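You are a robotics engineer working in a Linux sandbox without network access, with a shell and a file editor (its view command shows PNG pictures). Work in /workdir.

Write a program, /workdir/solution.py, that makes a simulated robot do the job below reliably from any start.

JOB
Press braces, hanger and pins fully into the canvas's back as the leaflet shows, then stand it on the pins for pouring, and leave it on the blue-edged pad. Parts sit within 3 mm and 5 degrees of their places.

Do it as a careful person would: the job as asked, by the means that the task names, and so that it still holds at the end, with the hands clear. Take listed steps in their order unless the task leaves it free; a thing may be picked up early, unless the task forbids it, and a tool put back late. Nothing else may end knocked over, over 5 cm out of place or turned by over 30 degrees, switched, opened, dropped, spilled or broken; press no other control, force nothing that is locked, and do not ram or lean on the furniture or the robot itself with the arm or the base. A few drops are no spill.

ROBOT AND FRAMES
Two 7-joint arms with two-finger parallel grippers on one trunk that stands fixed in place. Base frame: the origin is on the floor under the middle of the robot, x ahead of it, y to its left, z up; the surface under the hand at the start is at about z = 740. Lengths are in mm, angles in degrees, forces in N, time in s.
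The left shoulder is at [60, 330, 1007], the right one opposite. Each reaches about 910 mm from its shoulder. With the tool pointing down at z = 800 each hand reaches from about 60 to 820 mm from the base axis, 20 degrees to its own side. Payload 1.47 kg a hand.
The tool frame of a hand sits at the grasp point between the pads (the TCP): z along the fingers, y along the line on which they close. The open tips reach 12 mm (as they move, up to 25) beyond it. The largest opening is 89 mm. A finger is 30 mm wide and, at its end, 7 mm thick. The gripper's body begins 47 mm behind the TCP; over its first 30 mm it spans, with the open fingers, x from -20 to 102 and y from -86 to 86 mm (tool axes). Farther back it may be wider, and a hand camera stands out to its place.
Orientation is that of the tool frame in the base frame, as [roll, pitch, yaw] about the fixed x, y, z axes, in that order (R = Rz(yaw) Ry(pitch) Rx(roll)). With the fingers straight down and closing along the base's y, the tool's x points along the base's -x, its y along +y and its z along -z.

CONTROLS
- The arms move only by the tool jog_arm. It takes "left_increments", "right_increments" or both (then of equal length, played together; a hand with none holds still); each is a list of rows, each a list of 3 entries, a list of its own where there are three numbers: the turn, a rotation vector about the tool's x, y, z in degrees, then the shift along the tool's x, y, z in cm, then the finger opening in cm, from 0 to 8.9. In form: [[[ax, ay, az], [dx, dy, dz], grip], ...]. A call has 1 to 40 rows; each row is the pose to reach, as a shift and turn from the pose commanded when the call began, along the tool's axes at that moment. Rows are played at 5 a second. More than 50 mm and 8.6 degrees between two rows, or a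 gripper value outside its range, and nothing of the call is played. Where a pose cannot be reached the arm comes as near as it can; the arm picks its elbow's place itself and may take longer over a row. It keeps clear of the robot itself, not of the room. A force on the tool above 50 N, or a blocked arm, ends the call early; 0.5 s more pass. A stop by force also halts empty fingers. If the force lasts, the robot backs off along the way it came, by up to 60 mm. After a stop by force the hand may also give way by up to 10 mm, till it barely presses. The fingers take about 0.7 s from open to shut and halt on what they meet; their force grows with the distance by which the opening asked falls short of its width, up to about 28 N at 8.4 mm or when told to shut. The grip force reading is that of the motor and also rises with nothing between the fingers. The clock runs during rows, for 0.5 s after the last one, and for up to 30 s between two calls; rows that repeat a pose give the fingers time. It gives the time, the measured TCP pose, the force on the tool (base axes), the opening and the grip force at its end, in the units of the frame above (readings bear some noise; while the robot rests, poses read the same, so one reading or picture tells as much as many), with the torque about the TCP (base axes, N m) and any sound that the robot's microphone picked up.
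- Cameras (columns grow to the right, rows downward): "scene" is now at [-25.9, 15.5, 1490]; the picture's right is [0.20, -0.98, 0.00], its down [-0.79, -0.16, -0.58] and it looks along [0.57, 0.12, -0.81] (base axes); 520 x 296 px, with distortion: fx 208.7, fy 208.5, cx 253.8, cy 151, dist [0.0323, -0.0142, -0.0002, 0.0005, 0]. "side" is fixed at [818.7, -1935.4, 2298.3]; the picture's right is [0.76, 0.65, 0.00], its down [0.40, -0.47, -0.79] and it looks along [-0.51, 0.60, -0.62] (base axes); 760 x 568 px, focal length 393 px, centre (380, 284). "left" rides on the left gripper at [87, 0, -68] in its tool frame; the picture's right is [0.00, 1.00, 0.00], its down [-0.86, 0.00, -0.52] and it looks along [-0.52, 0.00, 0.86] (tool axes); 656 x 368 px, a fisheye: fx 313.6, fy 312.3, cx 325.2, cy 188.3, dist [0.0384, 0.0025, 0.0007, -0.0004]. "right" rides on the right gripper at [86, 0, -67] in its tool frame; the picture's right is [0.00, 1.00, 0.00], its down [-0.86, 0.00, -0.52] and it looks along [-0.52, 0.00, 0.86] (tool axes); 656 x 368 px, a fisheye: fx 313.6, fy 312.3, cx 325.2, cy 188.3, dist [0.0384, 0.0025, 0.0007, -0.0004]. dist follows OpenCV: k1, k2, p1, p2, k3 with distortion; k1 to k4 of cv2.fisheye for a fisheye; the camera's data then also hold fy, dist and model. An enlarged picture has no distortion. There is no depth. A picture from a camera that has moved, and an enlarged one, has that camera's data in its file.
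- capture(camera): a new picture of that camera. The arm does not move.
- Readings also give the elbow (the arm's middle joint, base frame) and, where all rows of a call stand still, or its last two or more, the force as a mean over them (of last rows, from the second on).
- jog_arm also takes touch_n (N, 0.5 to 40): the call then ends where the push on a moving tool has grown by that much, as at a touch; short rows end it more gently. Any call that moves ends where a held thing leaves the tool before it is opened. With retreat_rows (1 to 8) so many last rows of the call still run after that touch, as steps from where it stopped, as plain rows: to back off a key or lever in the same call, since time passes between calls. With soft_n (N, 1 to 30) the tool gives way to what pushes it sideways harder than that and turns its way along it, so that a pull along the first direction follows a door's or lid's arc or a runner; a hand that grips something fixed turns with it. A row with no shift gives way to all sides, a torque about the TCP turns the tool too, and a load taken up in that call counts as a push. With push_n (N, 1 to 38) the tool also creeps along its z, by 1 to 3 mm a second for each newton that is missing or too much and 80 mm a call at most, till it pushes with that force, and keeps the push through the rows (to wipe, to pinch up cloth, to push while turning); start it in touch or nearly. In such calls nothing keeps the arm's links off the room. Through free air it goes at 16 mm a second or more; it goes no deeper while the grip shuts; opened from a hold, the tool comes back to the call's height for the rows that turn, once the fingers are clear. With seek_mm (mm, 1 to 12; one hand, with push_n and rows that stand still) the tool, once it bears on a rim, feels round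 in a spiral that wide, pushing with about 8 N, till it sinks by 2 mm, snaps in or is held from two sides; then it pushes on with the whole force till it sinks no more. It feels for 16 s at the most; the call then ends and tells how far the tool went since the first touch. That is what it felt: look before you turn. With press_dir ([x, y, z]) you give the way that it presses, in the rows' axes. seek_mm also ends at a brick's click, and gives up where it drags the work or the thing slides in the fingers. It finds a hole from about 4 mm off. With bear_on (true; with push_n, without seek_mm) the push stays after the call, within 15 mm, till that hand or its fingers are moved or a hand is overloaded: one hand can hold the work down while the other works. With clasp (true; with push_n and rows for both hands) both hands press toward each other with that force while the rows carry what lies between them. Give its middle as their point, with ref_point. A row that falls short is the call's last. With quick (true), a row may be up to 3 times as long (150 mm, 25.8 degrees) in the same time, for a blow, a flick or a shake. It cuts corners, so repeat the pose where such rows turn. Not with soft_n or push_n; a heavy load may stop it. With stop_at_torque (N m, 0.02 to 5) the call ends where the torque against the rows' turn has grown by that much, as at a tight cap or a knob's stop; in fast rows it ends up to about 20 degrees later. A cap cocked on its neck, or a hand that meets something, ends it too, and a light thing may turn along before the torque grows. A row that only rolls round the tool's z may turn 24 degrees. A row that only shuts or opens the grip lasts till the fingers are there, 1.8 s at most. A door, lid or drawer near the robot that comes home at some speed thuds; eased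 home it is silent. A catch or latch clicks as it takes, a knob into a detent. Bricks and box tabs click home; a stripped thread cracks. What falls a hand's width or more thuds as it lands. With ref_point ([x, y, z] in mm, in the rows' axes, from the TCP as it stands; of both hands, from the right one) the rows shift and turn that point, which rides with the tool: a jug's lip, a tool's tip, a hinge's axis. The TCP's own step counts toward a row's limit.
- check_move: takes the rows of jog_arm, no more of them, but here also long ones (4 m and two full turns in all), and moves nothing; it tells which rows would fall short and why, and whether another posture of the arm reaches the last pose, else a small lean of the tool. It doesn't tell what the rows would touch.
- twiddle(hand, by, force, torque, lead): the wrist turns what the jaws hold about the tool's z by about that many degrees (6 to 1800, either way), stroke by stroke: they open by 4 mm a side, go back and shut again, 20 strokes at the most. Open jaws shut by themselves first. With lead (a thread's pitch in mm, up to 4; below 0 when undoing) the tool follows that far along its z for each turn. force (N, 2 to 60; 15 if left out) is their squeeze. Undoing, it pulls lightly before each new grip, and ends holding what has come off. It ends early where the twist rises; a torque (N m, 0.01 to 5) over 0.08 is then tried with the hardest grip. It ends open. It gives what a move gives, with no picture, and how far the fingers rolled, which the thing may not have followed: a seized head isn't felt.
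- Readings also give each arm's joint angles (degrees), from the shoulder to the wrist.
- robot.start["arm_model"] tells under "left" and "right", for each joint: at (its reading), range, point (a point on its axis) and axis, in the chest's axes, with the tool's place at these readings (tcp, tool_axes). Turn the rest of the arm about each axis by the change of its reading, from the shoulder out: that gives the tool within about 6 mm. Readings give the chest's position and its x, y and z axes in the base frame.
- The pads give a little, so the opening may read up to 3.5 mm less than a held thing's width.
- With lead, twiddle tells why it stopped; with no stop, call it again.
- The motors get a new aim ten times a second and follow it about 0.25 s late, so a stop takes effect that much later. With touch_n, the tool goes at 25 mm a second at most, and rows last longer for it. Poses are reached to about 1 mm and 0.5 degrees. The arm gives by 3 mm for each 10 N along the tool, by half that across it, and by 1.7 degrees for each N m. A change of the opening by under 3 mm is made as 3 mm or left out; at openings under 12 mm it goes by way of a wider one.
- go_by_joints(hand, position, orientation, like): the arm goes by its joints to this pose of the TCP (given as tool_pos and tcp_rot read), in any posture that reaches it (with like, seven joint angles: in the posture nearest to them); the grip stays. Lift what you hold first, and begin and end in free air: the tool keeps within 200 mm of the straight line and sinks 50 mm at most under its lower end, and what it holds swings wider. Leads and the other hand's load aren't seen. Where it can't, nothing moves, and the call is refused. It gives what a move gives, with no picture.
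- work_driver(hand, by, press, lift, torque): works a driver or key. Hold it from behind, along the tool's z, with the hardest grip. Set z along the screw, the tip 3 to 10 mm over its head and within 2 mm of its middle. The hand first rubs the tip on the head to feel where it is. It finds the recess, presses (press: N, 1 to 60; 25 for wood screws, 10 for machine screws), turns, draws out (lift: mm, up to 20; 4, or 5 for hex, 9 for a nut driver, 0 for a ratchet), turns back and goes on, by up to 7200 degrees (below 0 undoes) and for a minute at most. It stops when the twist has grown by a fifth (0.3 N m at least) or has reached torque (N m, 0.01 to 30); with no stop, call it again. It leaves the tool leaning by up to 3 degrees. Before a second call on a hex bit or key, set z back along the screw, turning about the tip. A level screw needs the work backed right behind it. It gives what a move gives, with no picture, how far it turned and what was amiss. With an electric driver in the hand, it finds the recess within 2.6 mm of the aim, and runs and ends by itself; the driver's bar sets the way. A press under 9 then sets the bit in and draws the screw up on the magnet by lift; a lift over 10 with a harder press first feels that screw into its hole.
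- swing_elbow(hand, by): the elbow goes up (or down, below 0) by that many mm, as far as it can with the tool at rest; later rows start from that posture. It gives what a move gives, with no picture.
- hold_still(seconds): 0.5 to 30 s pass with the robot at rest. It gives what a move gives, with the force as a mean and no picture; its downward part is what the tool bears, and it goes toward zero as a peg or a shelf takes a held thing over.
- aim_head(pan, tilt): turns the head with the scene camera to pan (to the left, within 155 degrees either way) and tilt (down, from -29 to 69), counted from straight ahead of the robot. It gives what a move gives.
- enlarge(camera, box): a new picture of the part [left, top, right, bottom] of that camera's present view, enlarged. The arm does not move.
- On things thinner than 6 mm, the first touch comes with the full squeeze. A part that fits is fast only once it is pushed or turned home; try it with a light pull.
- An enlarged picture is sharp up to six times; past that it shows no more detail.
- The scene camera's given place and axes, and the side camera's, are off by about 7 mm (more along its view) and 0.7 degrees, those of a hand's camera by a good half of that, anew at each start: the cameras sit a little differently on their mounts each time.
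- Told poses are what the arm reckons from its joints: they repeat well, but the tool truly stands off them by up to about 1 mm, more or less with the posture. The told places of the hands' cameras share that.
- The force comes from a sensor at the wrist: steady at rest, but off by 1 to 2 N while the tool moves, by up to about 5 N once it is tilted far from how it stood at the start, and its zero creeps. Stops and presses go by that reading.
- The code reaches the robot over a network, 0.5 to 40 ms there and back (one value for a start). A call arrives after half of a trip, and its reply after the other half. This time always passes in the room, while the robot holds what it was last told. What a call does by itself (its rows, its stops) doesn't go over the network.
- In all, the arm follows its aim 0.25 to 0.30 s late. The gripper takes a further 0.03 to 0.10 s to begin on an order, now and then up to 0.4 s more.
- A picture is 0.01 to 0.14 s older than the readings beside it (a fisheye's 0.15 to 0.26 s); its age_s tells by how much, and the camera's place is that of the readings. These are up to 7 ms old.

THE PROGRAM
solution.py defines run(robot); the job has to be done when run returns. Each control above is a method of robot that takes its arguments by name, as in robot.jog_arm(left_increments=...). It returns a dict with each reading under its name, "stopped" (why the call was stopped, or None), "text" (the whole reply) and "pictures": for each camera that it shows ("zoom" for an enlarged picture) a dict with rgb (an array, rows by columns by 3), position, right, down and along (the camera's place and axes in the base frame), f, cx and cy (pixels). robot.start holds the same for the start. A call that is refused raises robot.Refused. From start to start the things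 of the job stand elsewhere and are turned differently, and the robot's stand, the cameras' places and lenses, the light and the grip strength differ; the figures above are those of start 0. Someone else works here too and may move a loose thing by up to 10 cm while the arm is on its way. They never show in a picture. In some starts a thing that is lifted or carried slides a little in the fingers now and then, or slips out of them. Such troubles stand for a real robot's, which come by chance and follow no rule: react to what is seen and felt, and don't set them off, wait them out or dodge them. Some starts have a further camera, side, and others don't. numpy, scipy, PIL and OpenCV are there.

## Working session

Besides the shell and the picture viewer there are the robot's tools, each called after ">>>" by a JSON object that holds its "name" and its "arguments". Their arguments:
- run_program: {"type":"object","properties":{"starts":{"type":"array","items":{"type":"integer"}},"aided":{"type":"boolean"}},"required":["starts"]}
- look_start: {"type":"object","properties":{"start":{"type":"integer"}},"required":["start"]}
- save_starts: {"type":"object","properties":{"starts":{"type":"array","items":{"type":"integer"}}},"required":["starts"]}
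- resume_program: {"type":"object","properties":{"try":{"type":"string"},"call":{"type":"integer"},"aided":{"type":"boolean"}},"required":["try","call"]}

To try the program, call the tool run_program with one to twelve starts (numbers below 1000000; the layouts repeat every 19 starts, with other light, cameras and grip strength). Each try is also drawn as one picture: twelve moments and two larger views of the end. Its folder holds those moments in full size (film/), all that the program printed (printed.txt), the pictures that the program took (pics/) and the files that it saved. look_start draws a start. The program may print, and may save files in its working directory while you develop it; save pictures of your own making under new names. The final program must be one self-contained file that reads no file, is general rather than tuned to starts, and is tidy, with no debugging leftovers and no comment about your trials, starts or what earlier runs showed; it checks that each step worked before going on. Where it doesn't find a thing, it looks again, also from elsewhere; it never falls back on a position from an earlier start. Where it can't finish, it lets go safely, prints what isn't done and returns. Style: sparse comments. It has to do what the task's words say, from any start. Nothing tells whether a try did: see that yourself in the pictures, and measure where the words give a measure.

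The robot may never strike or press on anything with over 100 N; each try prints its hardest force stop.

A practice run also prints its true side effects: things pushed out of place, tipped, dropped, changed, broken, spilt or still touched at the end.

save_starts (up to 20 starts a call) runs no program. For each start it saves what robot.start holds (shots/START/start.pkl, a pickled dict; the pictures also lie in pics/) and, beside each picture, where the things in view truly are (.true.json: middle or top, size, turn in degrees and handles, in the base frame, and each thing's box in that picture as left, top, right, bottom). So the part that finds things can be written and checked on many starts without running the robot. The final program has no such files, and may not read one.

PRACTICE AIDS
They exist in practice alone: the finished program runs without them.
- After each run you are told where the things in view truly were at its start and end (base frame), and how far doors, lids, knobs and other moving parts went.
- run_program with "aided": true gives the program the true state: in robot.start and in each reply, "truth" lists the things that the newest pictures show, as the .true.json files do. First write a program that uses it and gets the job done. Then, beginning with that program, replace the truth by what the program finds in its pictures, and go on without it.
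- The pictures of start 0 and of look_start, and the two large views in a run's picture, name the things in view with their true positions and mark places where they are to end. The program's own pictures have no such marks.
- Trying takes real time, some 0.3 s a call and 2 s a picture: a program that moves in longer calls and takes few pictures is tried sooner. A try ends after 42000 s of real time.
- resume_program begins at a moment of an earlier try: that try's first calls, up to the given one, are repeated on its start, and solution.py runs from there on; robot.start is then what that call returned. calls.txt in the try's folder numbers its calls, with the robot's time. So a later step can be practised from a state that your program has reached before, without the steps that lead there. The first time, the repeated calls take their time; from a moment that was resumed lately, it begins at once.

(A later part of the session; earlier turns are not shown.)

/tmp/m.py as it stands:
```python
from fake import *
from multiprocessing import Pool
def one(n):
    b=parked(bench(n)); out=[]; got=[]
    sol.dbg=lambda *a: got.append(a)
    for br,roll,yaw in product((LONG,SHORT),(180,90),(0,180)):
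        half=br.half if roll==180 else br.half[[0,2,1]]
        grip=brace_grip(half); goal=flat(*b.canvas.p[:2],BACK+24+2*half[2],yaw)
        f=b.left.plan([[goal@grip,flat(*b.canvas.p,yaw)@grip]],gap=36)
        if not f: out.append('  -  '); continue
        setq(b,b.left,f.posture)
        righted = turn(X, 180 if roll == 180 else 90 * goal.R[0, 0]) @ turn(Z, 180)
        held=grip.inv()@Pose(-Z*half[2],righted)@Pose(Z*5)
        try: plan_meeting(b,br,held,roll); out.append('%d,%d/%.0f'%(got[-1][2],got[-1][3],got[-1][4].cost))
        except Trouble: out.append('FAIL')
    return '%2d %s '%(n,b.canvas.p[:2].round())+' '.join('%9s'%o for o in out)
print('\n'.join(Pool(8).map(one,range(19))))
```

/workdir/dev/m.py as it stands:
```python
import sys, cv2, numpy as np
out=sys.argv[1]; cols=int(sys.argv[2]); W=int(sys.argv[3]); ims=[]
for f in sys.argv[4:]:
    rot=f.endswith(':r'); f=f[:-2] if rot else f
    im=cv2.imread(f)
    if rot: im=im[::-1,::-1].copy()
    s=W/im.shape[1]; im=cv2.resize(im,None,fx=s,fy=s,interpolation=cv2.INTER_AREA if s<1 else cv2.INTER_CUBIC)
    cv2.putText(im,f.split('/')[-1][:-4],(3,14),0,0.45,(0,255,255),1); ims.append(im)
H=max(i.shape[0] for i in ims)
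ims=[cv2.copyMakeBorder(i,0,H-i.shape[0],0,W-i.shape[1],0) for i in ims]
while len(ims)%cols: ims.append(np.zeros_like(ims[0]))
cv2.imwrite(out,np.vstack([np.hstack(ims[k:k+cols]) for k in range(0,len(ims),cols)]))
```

>>> {"name": "run_program", "arguments": {"starts": [74,76,83,85,86,87,88,89,90,91,92,93], "aided": true}}

```text
start 74: the program ran to its end; ended at 613 s after 439 calls; force stops 0; side effects: none; picture: runs/054_start74/film.png
truly, at the start (base frame, mm): blue-edged pad top [605.0, 120.0, 740.0], turned -90.0 degrees; pouring canvas middle [618.0, 134.0, 749.0], turned -171.0 degrees; long brace middle [601.0, 486.0, 765.0], turned -18.0 degrees; short brace middle [583.0, 433.0, 765.0], turned -108.0 degrees; sawtooth hanger middle [785.0, -250.0, 746.0], turned 113.0 degrees; red push pin middle [450.0, -319.0, 750.0], turned 172.0 degrees; red push pin middle [440.0, -219.0, 750.0], turned 146.0 degrees; red push pin middle [588.0, -281.0, 750.0], turned -84.0 degrees; red push pin middle [417.0, -143.0, 750.0], turned -109.0 degrees; pin block middle [580.0, -195.0, 750.0], turned -90.0 degrees; brace rest middle [592.0, 459.0, 750.0], turned -108.0 degrees
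truly, at the end (base frame, mm): blue-edged pad top [605.0, 120.0, 740.0], turned -90.0 degrees; pouring canvas middle [535.0, 89.0, 749.0], turned 90.0 degrees; long brace middle [535.0, 89.0, 753.0], turned -90.0 degrees; short brace middle [535.0, 89.0, 753.0], turned -90.0 degrees; sawtooth hanger middle [785.0, -250.0, 746.0], turned 113.0 degrees; red push pin middle [450.0, -319.0, 750.0], turned 172.0 degrees; red push pin middle [440.0, -219.0, 750.0], turned 146.0 degrees; red push pin middle [588.0, -281.0, 750.0], turned -84.0 degrees; red push pin middle [417.0, -143.0, 750.0], turned -109.0 degrees; brace rest middle [592.0, 459.0, 750.0], turned -108.0 degrees
While fitting the long brace: the long brace slipped in the fingers.
While fitting the long brace: the long brace slipped in the fingers.
While fitting the short brace: the short brace slipped in the fingers.
The canvas stands on its pins on the pad.

start 76: the program ran to its end; ended at 661 s after 481 calls; force stops 0; side effects: none; picture: runs/054_start76/film.png
truly, at the start (base frame, mm): blue-edged pad top [555.0, 170.0, 740.0], turned -90.0 degrees; pouring canvas middle [537.0, 176.0, 749.0], turned 12.0 degrees; long brace middle [556.0, 511.0, 765.0], turned 17.0 degrees; short brace middle [572.0, 457.0, 765.0], turned -73.0 degrees; sawtooth hanger middle [658.0, -286.0, 746.0], turned 73.0 degrees; red push pin middle [465.0, -203.0, 750.0], turned -89.0 degrees; red push pin middle [653.0, -155.0, 750.0], turned -53.0 degrees; red push pin middle [625.0, -220.0, 750.0], turned -75.0 degrees; red push pin middle [493.0, -286.0, 750.0], turned -97.0 degrees; brace rest middle [564.0, 484.0, 750.0], turned -73.0 degrees; pin block middle [548.0, -138.0,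 750.0], turned -97.0 degrees; leaflet middle [884.0, 271.0, 873.0], turned -85.0 degrees
truly, at the end (base frame, mm): blue-edged pad top [555.0, 170.0, 740.0], turned -90.0 degrees; pouring canvas middle [486.0, 150.0, 749.0], turned 90.0 degrees; long brace middle [486.0, 150.0, 753.0], turned -90.0 degrees; short brace middle [486.0, 150.0, 753.0], turned -90.0 degrees; sawtooth hanger middle [658.0, -286.0, 746.0], turned 73.0 degrees; red push pin middle [465.0, -203.0, 750.0], turned -89.0 degrees; red push pin middle [653.0, -155.0, 750.0], turned -53.0 degrees; red push pin middle [625.0, -220.0, 750.0], turned -75.0 degrees; red push pin middle [493.0, -286.0, 750.0], turned -97.0 degrees; brace rest middle [564.0, 484.0, 750.0], turned -73.0 degrees
While fitting the long brace: the long brace slipped in the fingers.
While fitting the long brace: the long brace slipped in the fingers.
While fitting the short brace: the short brace slipped in the fingers.
While fitting the short brace: the short brace slipped in the fingers.
While fitting the short brace: the short brace slipped in the fingers.
The canvas stands on its pins on the pad.

start 83: the program ran to its end; ended at 555 s after 413 calls; force stops 0; side effects: none; picture: runs/054_start83/film.png
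truly, at the start (base frame, mm): blue-edged pad top [655.0, -30.0, 740.0], turned -90.0 degrees; pouring canvas middle [677.0, 31.0, 749.0], turned 179.0 degrees; long brace middle [633.0, 290.0, 765.0], turned 3.0 degrees; short brace middle [636.0, 234.0, 765.0], turned -87.0 degrees; sawtooth hanger middle [683.0, -508.0, 746.0], turned -43.0 degrees; red push pin middle [521.0, -414.0, 750.0], turned -178.0 degrees; red push pin middle [648.0, -354.0, 750.0], turned -170.0 degrees; red push pin middle [767.0, -302.0, 750.0], turned -118.0 degrees; red push pin middle [659.0, -390.0, 750.0], turned -51.0 degrees; brace rest middle [634.0, 262.0, 750.0], turned -87.0 degrees; pin block middle [548.0, -329.0, 750.0], turned -90.0 degrees
truly, at the end (base frame, mm): blue-edged pad top [655.0, -30.0, 740.0], turned -90.0 degrees; pouring canvas middle [587.0, -33.0, 749.0], turned 90.0 degrees; long brace middle [587.0, -33.0, 753.0], turned 90.0 degrees; short brace middle [587.0, -33.0, 753.0], turned -90.0 degrees; sawtooth hanger middle [683.0, -508.0, 746.0], turned -43.0 degrees; red push pin middle [521.0, -414.0, 750.0], turned -178.0 degrees; red push pin middle [648.0, -354.0, 750.0], turned -170.0 degrees; red push pin middle [767.0, -302.0, 750.0], turned -118.0 degrees; red push pin middle [659.0, -390.0, 750.0], turned -51.0 degrees; pin block middle [548.0, -329.0, 750.0], turned -90.0 degrees
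While fitting the long brace: the long brace slipped in the fingers.
While fitting the long brace: the long brace slipped in the fingers.
While fitting the short brace: the short brace slipped in the fingers.
The canvas stands on its pins on the pad.

start 85: the program ran to its end; ended at 725 s after 496 calls; force stops 0; side effects: none; picture: runs/054_start85/film.png
truly, at the start (base frame, mm): blue-edged pad top [505.0, 20.0, 740.0], turned -90.0 degrees; pouring canvas middle [497.0, 46.0, 749.0], turned 97.0 degrees; long brace middle [550.0, 371.0, 765.0], turned -13.0 degrees; short brace middle [538.0, 316.0, 765.0], turned -103.0 degrees; sawtooth hanger middle [340.0, -419.0, 746.0], turned -1.0 degrees; red push pin middle [590.0, -350.0, 750.0], turned -176.0 degrees; red push pin middle [628.0, -291.0, 750.0], turned -139.0 degrees; red push pin middle [369.0, -319.0, 750.0], turned 178.0 degrees; red push pin middle [421.0, -427.0, 750.0], turned -91.0 degrees; pin block middle [480.0, -295.0, 750.0], turned -90.0 degrees; brace rest middle [544.0, 344.0, 750.0], turned -103.0 degrees; leaflet middle [792.0, 77.0, 873.0], turned -90.0 degrees
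truly, at the end (base frame, mm): blue-edged pad top [505.0, 20.0, 740.0], turned -90.0 degrees; pouring canvas middle [506.0, 17.0, 749.0], turned 90.0 degrees; long brace middle [506.0, 17.0, 753.0], turned -90.0 degrees; short brace middle [506.0, 17.0, 753.0], turned 90.0 degrees; sawtooth hanger middle [340.0, -419.0, 746.0], turned -1.0 degrees; red push pin middle [590.0, -350.0, 750.0], turned -176.0 degrees; red push pin middle [628.0, -291.0, 750.0], turned -139.0 degrees; red push pin middle [369.0, -319.0, 750.0], turned 178.0 degrees; red push pin middle [421.0, -427.0, 750.0], turned -91.0 degrees; pin block middle [480.0, -295.0, 750.0], turned -90.0 degrees; brace rest middle [544.0, 344.0, 750.0], turned -103.0 degrees
While laying out the canvas: the canvas slipped in the fingers.
While fitting the long brace: the long brace slipped in the fingers.
While fitting the long brace: the long brace slipped in the fingers.
While fitting the short brace: the short brace slipped in the fingers.
While fitting the short brace: the short brace slipped in the fingers.
The canvas stands on its pins on the pad.

start 86: the program ran to its end; ended at 507 s after 362 calls; force stops 0; side effects: none; picture: runs/054_start86/film.png
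truly, at the start (base frame, mm): blue-edged pad top [705.0, -30.0, 740.0], turned -90.0 degrees; pouring canvas middle [692.0, 13.0, 749.0], turned -93.0 degrees; long brace middle [643.0, 341.0, 765.0], turned -8.0 degrees; short brace middle [635.0, 286.0, 765.0], turned -98.0 degrees; sawtooth hanger middle [559.0, -430.0, 746.0], turned -57.0 degrees; red push pin middle [821.0, -363.0, 750.0], turned -32.0 degrees; red push pin middle [655.0, -488.0, 750.0], turned -24.0 degrees; red push pin middle [779.0, -418.0, 750.0], turned -5.0 degrees; red push pin middle [549.0, -324.0, 750.0], turned -151.0 degrees; pin block middle [692.0, -334.0, 750.0], turned -99.0 degrees; brace rest middle [639.0, 314.0, 750.0], turned -98.0 degrees
truly, at the end (base frame, mm): blue-edged pad top [705.0, -30.0, 740.0], turned -90.0 degrees; pouring canvas middle [638.0, -42.0, 749.0], turned 90.0 degrees; long brace middle [638.0, -42.0, 753.0], turned 90.0 degrees; short brace middle [638.0, -42.0, 753.0], turned 90.0 degrees; sawtooth hanger middle [559.0, -430.0, 746.0], turned -57.0 degrees; red push pin middle [821.0, -363.0, 750.0], turned -32.0 degrees; red push pin middle [655.0, -488.0, 750.0], turned -24.0 degrees; red push pin middle [779.0, -418.0, 750.0], turned -5.0 degrees; red push pin middle [549.0, -324.0, 750.0], turned -151.0 degrees
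While fitting the short brace: the short brace slipped in the fingers.
While fitting the short brace: the short brace slipped in the fingers.
The canvas stands on its pins on the pad.

start 87: the program ran to its end; ended at 947 s after 621 calls; force stops 0; side effects: none; picture: runs/054_start87/film.png
truly, at the start (base frame, mm): blue-edged pad top [505.0, 120.0, 740.0], turned -90.0 degrees; pouring canvas middle [539.0, 105.0, 749.0], turned 176.0 degrees; long brace middle [571.0, 474.0, 765.0], turned 3.0 degrees; short brace middle [574.0, 418.0, 765.0], turned -87.0 degrees; sawtooth hanger middle [338.0, -288.0, 746.0], turned 26.0 degrees; red push pin middle [402.0, -287.0, 750.0], turned -93.0 degrees; red push pin middle [517.0, -167.0, 770.0], turned 50.0 degrees; red push pin middle [544.0, -270.0, 750.0], turned -118.0 degrees; red push pin middle [523.0, -286.0, 750.0], turned -56.0 degrees; pin block middle [480.0, -195.0, 750.0], turned -90.0 degrees; brace rest middle [572.0, 446.0, 750.0], turned -87.0 degrees
truly, at the end (base frame, mm): blue-edged pad top [505.0, 120.0, 740.0], turned -90.0 degrees; pouring canvas middle [466.0, 110.0, 749.0], turned 90.0 degrees; long brace middle [466.0, 110.0, 753.0], turned -90.0 degrees; short brace middle [466.0, 110.0, 753.0], turned -90.0 degrees; sawtooth hanger middle [338.0, -288.0, 746.0], turned 26.0 degrees; red push pin middle [402.0, -287.0, 750.0], turned -93.0 degrees; red push pin middle [517.0, -167.0, 770.0], turned 50.0 degrees; red push pin middle [544.0, -270.0, 750.0], turned -118.0 degrees; red push pin middle [523.0, -286.0, 750.0], turned -56.0 degrees; brace rest middle [572.0, 446.0, 750.0], turned -87.0 degrees; pin block middle [480.0, -195.0, 750.0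], turned -90.0 degrees
While fitting the long brace: the long brace slipped in the fingers.
While fitting the long brace: the long brace was not found.
While fitting the long brace: the long brace slipped in the fingers.
While fitting the short brace: the short brace slipped in the fingers.
While fitting the short brace: the short brace slipped in the fingers.
While fitting the short brace: the short brace slipped in the fingers.
The canvas stands on its pins on the pad.

start 88: the program ran to its end; ended at 1464 s after 1003 calls; force stops 0; side effects: none; picture: runs/054_start88/film.png
truly, at the start (base frame, mm): blue-edged pad top [605.0, 20.0, 740.0], turned -90.0 degrees; pouring canvas middle [641.0, 31.0, 749.0], turned -105.0 degrees; long brace middle [692.0, 359.0, 765.0], turned -1.0 degrees; short brace middle [692.0, 303.0, 765.0], turned -91.0 degrees; sawtooth hanger middle [467.0, -253.0, 746.0], turned 110.0 degrees; red push pin middle [466.0, -315.0, 750.0], turned -177.0 degrees; red push pin middle [653.0, -430.0, 750.0], turned -87.0 degrees; red push pin middle [421.0, -385.0, 750.0], turned -173.0 degrees; red push pin middle [534.0, -401.0, 756.0], turned -98.0 degrees; pin block middle [569.0, -338.0, 750.0], turned -104.0 degrees; brace rest middle [692.0, 331.0, 750.0], turned -91.0 degrees
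truly, at the end (base frame, mm): blue-edged pad top [605.0, 20.0, 740.0], turned -90.0 degrees; pouring canvas middle [530.0, -52.0, 757.0], turned 89.0 degrees; long brace middle [692.0, 359.0, 765.0], turned -1.0 degrees; short brace middle [692.0, 303.0, 765.0], turned -91.0 degrees; sawtooth hanger middle [451.0, -177.0, 746.0], turned 119.0 degrees; red push pin middle [466.0, -315.0, 750.0], turned -177.0 degrees; red push pin middle [653.0, -430.0, 750.0], turned -87.0 degrees; red push pin middle [421.0, -385.0, 750.0], turned -173.0 degrees; red push pin middle [534.0, -401.0, 756.0], turned -98.0 degrees; pin block middle [569.0, -338.0, 750.0], turned -104.0 degrees
While laying out the canvas: the canvas could not be laid out.
While laying out the canvas: the canvas could not be laid out.
While laying out the canvas: the canvas could not be laid out.
While laying out the canvas: the canvas could not be laid out.
While laying out the canvas: the canvas could not be laid out.
While laying out the canvas: the canvas slipped in the fingers.
While laying out the canvas: the canvas could not be laid out.
While laying out the canvas: the canvas slipped in the fingers.
While laying out the canvas: the canvas could not be laid out.
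While laying out the canvas: the canvas slipped in the fingers.
Not done: laying out the canvas, fitting the long brace, fitting the short brace.

start 89: the program ran to its end; ended at 1112 s after 708 calls; force stops 0; side effects: none; picture: runs/054_start89/film.png
truly, at the start (base frame, mm): blue-edged pad top [605.0, 120.0, 740.0], turned -90.0 degrees; pouring canvas middle [594.0, 154.0, 749.0], turned -91.0 degrees; long brace middle [581.0, 501.0, 765.0], turned 5.0 degrees; short brace middle [585.0, 445.0, 765.0], turned -85.0 degrees; sawtooth hanger middle [712.0, -189.0, 746.0], turned 86.0 degrees; red push pin middle [441.0, -161.0, 750.0], turned -125.0 degrees; red push pin middle [623.0, -98.0, 750.0], turned -73.0 degrees; red push pin middle [438.0, -195.0, 750.0], turned -162.0 degrees; red push pin middle [605.0, -224.0, 770.0], turned 170.0 degrees; brace rest middle [583.0, 473.0, 750.0], turned -85.0 degrees; pin block middle [590.0, -169.0, 750.0], turned -85.0 degrees
truly, at the end (base frame, mm): blue-edged pad top [605.0, 120.0, 740.0], turned -90.0 degrees; pouring canvas middle [536.0, 159.0, 749.0], turned 90.0 degrees; long brace middle [536.0, 159.0, 753.0], turned -90.0 degrees; short brace middle [536.0, 159.0, 753.0], turned -90.0 degrees; sawtooth hanger middle [712.0, -189.0, 746.0], turned 86.0 degrees; red push pin middle [441.0, -161.0, 750.0], turned -125.0 degrees; red push pin middle [623.0, -98.0, 750.0], turned -73.0 degrees; red push pin middle [438.0, -195.0, 750.0], turned -162.0 degrees; red push pin middle [605.0, -224.0, 770.0], turned 170.0 degrees; brace rest middle [583.0, 473.0, 750.0], turned -85.0 degrees
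While fitting the long brace: the long brace slipped in the fingers.
While fitting the long brace: the long brace had to be drawn clear first.
While fitting the long brace: the long brace slipped in the fingers.
While fitting the long brace: the long brace slipped in the fingers.
While fitting the long brace: the long brace was missed.
While fitting the long brace: the canvas slipped in the fingers.
While fitting the short brace: the short brace slipped in the fingers.
The canvas stands on its pins on the pad.

start 90: the program ran to its end; ended at 1775 s after 982 calls; force stops 0; side effects: none; picture: runs/054_start90/film.png
truly, at the start (base frame, mm): blue-edged pad top [505.0, 120.0, 740.0], turned -90.0 degrees; pouring canvas middle [521.0, 140.0, 749.0], turned 16.0 degrees; long brace middle [472.0, 482.0, 765.0], turned 4.0 degrees; short brace middle [476.0, 426.0, 765.0], turned -86.0 degrees; sawtooth hanger middle [321.0, -138.0, 746.0], turned 1.0 degrees; red push pin middle [652.0, -171.0, 750.0], turned -13.0 degrees; red push pin middle [337.0, -216.0, 750.0], turned -137.0 degrees; red push pin middle [579.0, -168.0, 770.0], turned 122.0 degrees; red push pin middle [567.0, -296.0, 757.0], turned -81.0 degrees; pin block middle [518.0, -211.0, 750.0], turned -104.0 degrees; brace rest middle [474.0, 454.0, 750.0], turned -86.0 degrees
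truly, at the end (base frame, mm): blue-edged pad top [505.0, 120.0, 740.0], turned -90.0 degrees; pouring canvas middle [496.0, 88.0, 749.0], turned 90.0 degrees; long brace middle [496.0, 88.0, 753.0], turned -90.0 degrees; short brace middle [496.0, 88.0, 753.0], turned -90.0 degrees; sawtooth hanger middle [321.0, -138.0, 746.0], turned 1.0 degrees; red push pin middle [652.0, -171.0, 750.0], turned -13.0 degrees; red push pin middle [337.0, -216.0, 750.0], turned -137.0 degrees; red push pin middle [579.0, -168.0, 770.0], turned 122.0 degrees; red push pin middle [567.0, -296.0, 757.0], turned -81.0 degrees; brace rest middle [474.0, 454.0, 750.0], turned -86.0 degrees; pin block middle [518.0, -211.0, 750.0], turned -104.0 degrees
While fitting the long brace: the long brace slipped in the fingers.
While fitting the long brace: the long brace was not found.
While fitting the long brace: the long brace had to be drawn clear first.
While fitting the long brace: the long brace slipped in the fingers.
While fitting the long brace: the long brace was not found.
While fitting the long brace: the long brace was not found.
While fitting the short brace: the short brace slipped in the fingers.
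The canvas stands on its pins on the pad.

start 91: the program ran to its end; ended at 1188 s after 734 calls; force stops 0; side effects: none; picture: runs/054_start91/film.png
truly, at the start (base frame, mm): blue-edged pad top [555.0, -30.0, 740.0], turned -90.0 degrees; pouring canvas middle [565.0, 9.0, 749.0], turned -85.0 degrees; long brace middle [620.0, 323.0, 765.0], turned 5.0 degrees; short brace middle [625.0, 267.0, 765.0], turned -85.0 degrees; sawtooth hanger middle [575.0, -391.0, 746.0], turned 91.0 degrees; red push pin middle [471.0, -458.0, 750.0], turned -96.0 degrees; red push pin middle [675.0, -317.0, 750.0], turned -169.0 degrees; red push pin middle [361.0, -226.0, 750.0], turned 111.0 degrees; red push pin middle [407.0, -432.0, 750.0], turned -156.0 degrees; pin block middle [445.0, -299.0, 750.0], turned -91.0 degrees; brace rest middle [623.0, 295.0, 750.0], turned -85.0 degrees
truly, at the end (base frame, mm): blue-edged pad top [555.0, -30.0, 740.0], turned -90.0 degrees; pouring canvas middle [537.0, -43.0, 749.0], turned 90.0 degrees; long brace middle [537.0, -43.0, 753.0], turned -90.0 degrees; short brace middle [537.0, -43.0, 753.0], turned 90.0 degrees; sawtooth hanger middle [575.0, -391.0, 746.0], turned 91.0 degrees; red push pin middle [471.0, -458.0, 750.0], turned -96.0 degrees; red push pin middle [675.0, -317.0, 750.0], turned -169.0 degrees; red push pin middle [361.0, -226.0, 750.0], turned 111.0 degrees; red push pin middle [407.0, -432.0, 750.0], turned -156.0 degrees; pin block middle [445.0, -299.0, 750.0], turned -91.0 degrees
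While fitting the long brace: the long brace slipped in the fingers.
While fitting the long brace: the long brace slipped in the fingers.
While fitting the long brace: the long brace was not found.
While fitting the long brace: the long brace had to be drawn clear first.
While fitting the short brace: the short brace slipped in the fingers.
While fitting the short brace: the short brace slipped in the fingers.
The canvas stands on its pins on the pad.

start 92: the program ran to its end; ended at 659 s after 455 calls; force stops 0; side effects: none; picture: runs/054_start92/film.png
truly, at the start (base frame, mm): blue-edged pad top [555.0, 20.0, 740.0], turned -90.0 degrees; pouring canvas middle [582.0, 75.0, 749.0], turned -94.0 degrees; long brace middle [496.0, 398.0, 765.0], turned 12.0 degrees; short brace middle [507.0, 343.0, 765.0], turned -78.0 degrees; sawtooth hanger middle [776.0, -264.0, 746.0], turned -3.0 degrees; red push pin middle [557.0, -363.0, 750.0], turned 109.0 degrees; red push pin middle [438.0, -310.0, 770.0], turned -1.0 degrees; red push pin middle [401.0, -302.0, 750.0], turned 73.0 degrees; red push pin middle [651.0, -244.0, 750.0], turned 150.0 degrees; pin block middle [530.0, -295.0, 750.0], turned -90.0 degrees; brace rest middle [501.0, 370.0, 750.0], turned -78.0 degrees
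truly, at the end (base frame, mm): blue-edged pad top [555.0, 20.0, 740.0], turned -90.0 degrees; pouring canvas middle [515.0, 16.0, 749.0], turned 90.0 degrees; long brace middle [515.0, 16.0, 753.0], turned -90.0 degrees; short brace middle [515.0, 16.0, 753.0], turned -90.0 degrees; sawtooth hanger middle [776.0, -264.0, 746.0], turned -3.0 degrees; red push pin middle [557.0, -363.0, 750.0], turned 109.0 degrees; red push pin middle [438.0, -310.0, 770.0], turned -1.0 degrees; red push pin middle [401.0, -302.0, 750.0], turned 73.0 degrees; red push pin middle [651.0, -244.0, 750.0], turned 150.0 degrees; brace rest middle [501.0, 370.0, 750.0], turned -78.0 degrees; pin block middle [530.0, -295.0, 750.0], turned -90.0 degrees
While fitting the long brace: the long brace slipped in the fingers.
While fitting the long brace: the long brace slipped in the fingers.
While fitting the short brace: the short brace slipped in the fingers.
While fitting the short brace: the short brace slipped in the fingers.
The canvas stands on its pins on the pad.

start 93: the program ran to its end; ended at 1675 s after 926 calls; force stops 0; side effects: none; picture: runs/054_start93/film.png
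truly, at the start (base frame, mm): blue-edged pad top [605.0, 120.0, 740.0], turned -90.0 degrees; pouring canvas middle [618.0, 134.0, 749.0], turned -171.0 degrees; long brace middle [601.0, 486.0, 765.0], turned -18.0 degrees; short brace middle [583.0, 433.0, 765.0], turned -108.0 degrees; sawtooth hanger middle [785.0, -250.0, 746.0], turned 113.0 degrees; red push pin middle [450.0, -319.0, 750.0], turned 172.0 degrees; red push pin middle [440.0, -219.0, 750.0], turned 146.0 degrees; red push pin middle [588.0, -281.0, 750.0], turned -84.0 degrees; red push pin middle [417.0, -143.0, 750.0], turned -109.0 degrees; brace rest middle [592.0, 459.0, 750.0], turned -108.0 degrees; pin block middle [580.0, -195.0, 750.0], turned -90.0 degrees; leaflet middle [952.0, 162.0, 873.0], turned -90.0 degrees
truly, at the end (base frame, mm): blue-edged pad top [605.0, 120.0, 740.0], turned -90.0 degrees; pouring canvas middle [536.0, 89.0, 749.0], turned 90.0 degrees; long brace middle [535.0, 229.0, 762.0], turned -70.0 degrees; short brace middle [583.0, 433.0, 765.0], turned -108.0 degrees; sawtooth hanger middle [785.0, -250.0, 746.0], turned 113.0 degrees; red push pin middle [450.0, -319.0, 750.0], turned 172.0 degrees; red push pin middle [440.0, -219.0, 750.0], turned 146.0 degrees; red push pin middle [588.0, -281.0, 750.0], turned -84.0 degrees; red push pin middle [417.0, -143.0, 750.0], turned -109.0 degrees; brace rest middle [592.0, 459.0, 750.0], turned -108.0 degrees
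While fitting the long brace: the long brace slipped in the fingers.
While fitting the long brace: the long brace was not found.
While fitting the long brace: the long brace was not found.
While fitting the long brace: the long brace was not found.
While fitting the long brace: the long brace was not found.
While fitting the long brace: the long brace was not found.
While fitting the long brace: the long brace was not found.
While fitting the long brace: the long brace was not found.
While fitting the long brace: the long brace was not found.
While fitting the long brace: the long brace was not found.
Not done: fitting the long brace, fitting the short brace.
```

```bash
cd /workdir; grep '^lay out\|^hanger <\|^hanger \[\|TROUBLE\|STATE\|^   -> .*749\|^   -> .*75[0-9]\.0' runs/054_start88/log.txt | cut -c1-170 | head -24; for r in 87 90 91 93; do echo == $r; grep -B24 -m1 'TROUBLE.*not found' runs/054_start$r/log.txt | grep -c lath;  awk '/INJECTED/{f=1} f' runs/054_start$r/log.txt | grep '^lath \[153.5  12\|TROUBLE\|^   -> .*153' | cut -c1-150 | head -9; done
```

```text
STATE 10 1 clock 12.90
   -> <[638.2  31.9 758. ] [   0.     0.  -105.1]> [{'centre': [641.0, 31.0, 749.0], 'yaw': -105.0, 'tilt': 0}]
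STATE 49 2 clock 63.10
STATE 59 3 clock 73.80
   -> <[640.9  32.2 758. ] [  -0.    -0.  -104.6]> [{'centre': [641.0, 31.0, 749.0], 'yaw': -105.0, 'tilt': 0}]
STATE 97 4 clock 120.70
hanger [ 477.71 -269.84  750.  ] None [{'centre': [449.0, -163.0, 746.0], 'yaw': 112.0, 'tilt': 90}]
hanger [ 446.28 -144.32  750.  ] <[ 453.  -161.5  739.5] [  0.    0.  111.6]> [{'centre': [449.0, -163.0, 746.0], 'yaw': 112.0, 'tilt': 90}]
STATE 144 5 clock 173.70
STATE 173 6 clock 210.20
   -> <[641.6  31.1 758. ] [  -0.    -0.  -105.2]> [{'centre': [641.0, 31.0, 749.0], 'yaw': -105.0, 'tilt': 0}]
lay out <[534.9 -50.9 758. ] [-0.  0. 90.]> 134.56 164.85
   -> <[535.8 -51.2 764.6] [ 1.7  0.5 90.3]> [{'centre': [535.0, -51.0, 757.0], 'yaw': 90.0, 'tilt': 2}]
lay out <[534.9 -50.9 758. ] [-0.  0. 90.]> 6.67 1.82
   -> <[535.4 -50.8 764.8] [ 1.6  0.6 89.9]> [{'centre': [535.0, -50.0, 757.0], 'yaw': 90.0, 'tilt': 2}]
lay out <[534.9 -50.9 758. ] [-0.  0. 90.]> 6.83 1.72
   -> <[536.2 -50.9 764.8] [ 1.7  0.5 90.1]> [{'centre': [536.0, -51.0, 757.0], 'yaw': 90.0, 'tilt': 2}]
lay out <[534.9 -50.9 758. ] [-0.  0. 90.]> 6.91 1.77
TROUBLE laying out the canvas the canvas could not be laid out call 250
   -> <[535.9 -51.  764.8] [ 1.7  0.6 90.1]> [{'centre': [536.0, -51.0, 757.0], 'yaw': 90.0, 'tilt': 2}]
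lay out <[534.9 -50.9 758. ] [-0.  0. 90.]> 6.87 1.78
   -> <[538.4 -52.1 764.9] [ 1.6  0.6 90. ]> [{'centre': [538.0, -52.0, 757.0], 'yaw': 90.0, 'tilt': 2}]
lay out <[534.9 -50.9 758. ] [-0.  0. 90.]> 7.76 1.73
   -> <[535.7 -51.7 764.7] [ 1.6  0.6 89.3]> [{'centre': [535.0, -51.0, 757.0], 'yaw': 89.0, 'tilt': 2}]
== 87
4
TROUBLE fitting the long brace the long brace slipped in the fingers call 199
lath [153.5  12.5   5. ] [(0.08, <[504.7 272.1 769.7] [-0.  -1.6  1.3]>), (0.05, <[504.9 272.9 768.2] [-25.9  -0.6   0.3]>), (0.02, <[481.9 276.2 759.
lath [153.5  12.5   5. ] [(0.0, <[452.2 263.1 770. ] [-0.   2.8 -0.1]>), (0.0, <[508.3 263.8 767.7] [-0.   2.7  0.4]>), (0.0, <[504.9 298.9 771.9] [ -
lath [153.5  12.5   5. ] [(0.16, <[342.  109.5 765.1] [ 0.   2.9 90.5]>), (0.16, <[341.6  91.8 763.3] [ 0.   1.7 90.2]>), (0.11, <[339.9  98.8 755.9] 
lath [153.5  12.5   5. ] [(0.17, <[593.3 134.8 749. ] [ 0.  -3.9 90. ]>), (0.16, <[583.8 121.7 788.9] [ 0.   0.6 90. ]>), (0.15, <[593.2  85.1 750.1] 
lath [153.5  12.5   5. ] [(0.02, <[370.  858.4 765.4] [ 0.  -0.7 -0.4]>), (0.02, <[383.6 852.1 759. ] [0.  0.4 1.2]>), (0.02, <[382.4 857.5 767.5] [ 0
lath [153.5  12.5   5. ] [(0.03, <[568.6 891.6 752. ] [-0.   0.2 -1.5]>), (0.03, <[568.  853.1 768.7] [ 0.   0.6 -0.1]>), (0.03, <[566.7 892.5 769.8] 
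lath [153.5  12.5   5. ] [(0.12, <[516.5 -76.3 734.1] [ 0.  -2.1 -0.7]>), (0.11, <[516.5 -76.4 734.3] [ 0.  -2.  -0.7]>), (0.07, <[508.  -86.4 759.7] 
lath [153.5  12.5   5. ] [(0.28, <[502.2 -77.9 770.4] [-0.  -0.9  0.7]>), (0.17, <[498.8 -54.7 775.7] [ 0.  -2.  -0.1]>), (0.11, <[517.3 -78.4 732.5] 
== 90
4
TROUBLE fitting the long brace the long brace slipped in the fingers call 195
lath [153.5  12.5   5. ] [(0.08, <[505.9 329.3 771.2] [0.  0.  0.2]>), (0.05, <[492.4 318.9 744.4] [-0.  -1.9  0.5]>), (0.04, <[516.7 319.4 746.1] [-0
lath [153.5  12.5   5. ] [(0.26, <[504.  271.4 771.7] [ -0.    1.5 139.9]>), (0.24, <[499.7 281.5 758.6] [ -0.    0.8 139.1]>), (0.24, <[495.4 278.3 7
lath [153.5  12.5   5. ] [(0.25, <[380.2  82.8 775.8] [-0.  -2.3 88.4]>), (0.19, <[380.3  66.1 773.8] [ 0.  -4.2 88.3]>), (0.16, <[379.1  65.2 755.8] 
lath [153.5  12.5   5. ] [(0.11, <[385.9 856.3 754.5] [-0.  -0.  -0.1]>), (0.1, <[399.  856.5 767.9] [ 0.  -0.7 -0.7]>), (0.08, <[371.  857.5 766.4] [
lath [153.5  12.5   5. ] [(0.18, <[553.9 852.2 755.3] [ 0.   1.1 -0.2]>), (0.16, <[567.  887.5 747.1] [ 0.   0.4 -0.3]>), (0.14, <[567.2 885.7 767.9] 
lath [153.5  12.5   5. ] [(0.12, <[510.  -76.8 760. ] [0.  0.4 0.2]>), (0.12, <[510.  -76.8 760. ] [0.  0.5 0.2]>), (0.11, <[510.  -76.8 759.8] [0.  0
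TROUBLE fitting the long brace the long brace was not found call 280
lath [153.5  12.5   5. ] [(0.09, <[504.7 330.3 771.7] [-0.  -1.1  0.4]>), (0.06, <[516.5 317.9 741.6] [-0.  -0.1 -0.1]>), (0.04, <[492.4 317.  739.1] 
== 91
5
TROUBLE fitting the long brace the long brace slipped in the fingers call 205
lath [153.5  12.5   5. ] [(0.78, <[577.  323.7 768.9] [-0.  -0.3  4.5]>), (0.78, <[577.  323.7 768.9] [-0.  -0.3  4.5]>), (0.78, <[577.  323.7 768.9] 
   -> <[577.  323.7 768.9] [-0.  -0.3  4.5]> [153.5  12.5   5. ] 0.78 0 [{'centre': [577.0, 324.0, 765.0], 'yaw': 5.0, 'tilt': 0}]
TROUBLE fitting the long brace the long brace slipped in the fingers call 239
lath [153.5  12.5   5. ] [(0.07, <[552.5 170.  769.2] [-0.1 -4.   1.8]>), (0.06, <[567.1 162.7 751.5] [-0.1  4.3 -1.7]>), (0.05, <[561.1 164.9 757.1] 
lath [153.5  12.5   5. ] [(0.23, <[509.7  18.  767.4] [-0.   0.4 91.3]>), (0.13, <[393.4  -0.  766.9] [ 0.  -2.4 89.6]>), (0.12, <[512.1   7.1 757.9] 
lath [153.5  12.5   5. ] [(0.2, <[402.6  18.7 793.6] [ 0.   7.  90.4]>), (0.13, <[391.4   0.8 771.4] [ 0.  -2.7 89.8]>), (0.12, <[390.9  22.6 768.4] [
lath [153.5  12.5   5. ] [(0.05, <[435.  706.6 753.8] [0.  0.1 0.2]>), (0.04, <[447.4 706.7 768.8] [ 0.  -0.3 -0.7]>), (0.04, <[419.8 706.4 767.1] [0.
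lath [153.5  12.5   5. ] [(0.03, <[366.2 736.9 764.4] [ 0.  -0.  -0.8]>), (0.03, <[366.5 702.2 765. ] [ 0.  -1.6 -0.1]>), (0.03, <[365.7 702.6 750.9] 
== 93
5
TROUBLE fitting the long brace the long brace slipped in the fingers call 198
lath [153.5  12.5   5. ] [(0.07, <[616.4 318.  741.4] [-0.   0.7 -0.2]>), (0.03, <[592.8 318.2 741.9] [-0.  -0.2  0. ]>), (0.0, <[666.6 352.9 765.6] [
lath [153.5  12.5   5. ] [(0.0, <[673.6 333.  757.7] [ 0.  -0.1 -0.1]>), (0.0, <[694.7 333.  757.7] [-0.  0.  0.]>), (0.0, <[544.1 -90.4 773.6] [-0.  
lath [153.5  12.5   5. ] [(0.15, <[408.2 100.3 748.1] [  0.    0.6 -90.2]>), (0.14, <[419.3  68.2 781.8] [ -0.    4.3 -91.2]>), (0.13, <[408.5 113.4 7
lath [153.5  12.5   5. ] [(0.11, <[482.  855.9 753.6] [ 0.  -0.2 -0.1]>), (0.1, <[496.4 856.1 767.1] [ 0.  -0.8 -0.3]>), (0.09, <[481.5 856.  767.4] [
lath [153.5  12.5   5. ] [(0.13, <[829.8 850.5 751.8] [  0.    3.9 179.3]>), (0.11, <[667.  852.4 741.1] [-0.  -1.  -0.2]>), (0.11, <[651.8 849.1 762.
lath [153.5  12.5   5. ] [(0.0, <[ 548.  -116.5  775.6] [  -0.    -1.2 -179.7]>), (0.0, <[ 582.8 -116.1  773.5] [0.  2.4 0.5]>), (0.0, <[ 564.6 -116.3
TROUBLE fitting the long brace the long brace was not found call 283
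lath [153.5  12.5   5. ] [(0.05, <[616.3 317.6 740. ] [-0.   0.2 -0.1]>), (0.05, <[592.4 317.7 740.3] [-0.   0.2 -0.1]>), (0.0, <[667.4 352.5 764.4] [
```

```bash
cd /workdir; python3 dev/m.py dev/a.png 4 480 runs/054_start88/film/11*.png runs/054_start93/film/11*.png runs/054_start90/film/04*.png runs/054_start91/film/06*.png
```

```text
(no output)
```

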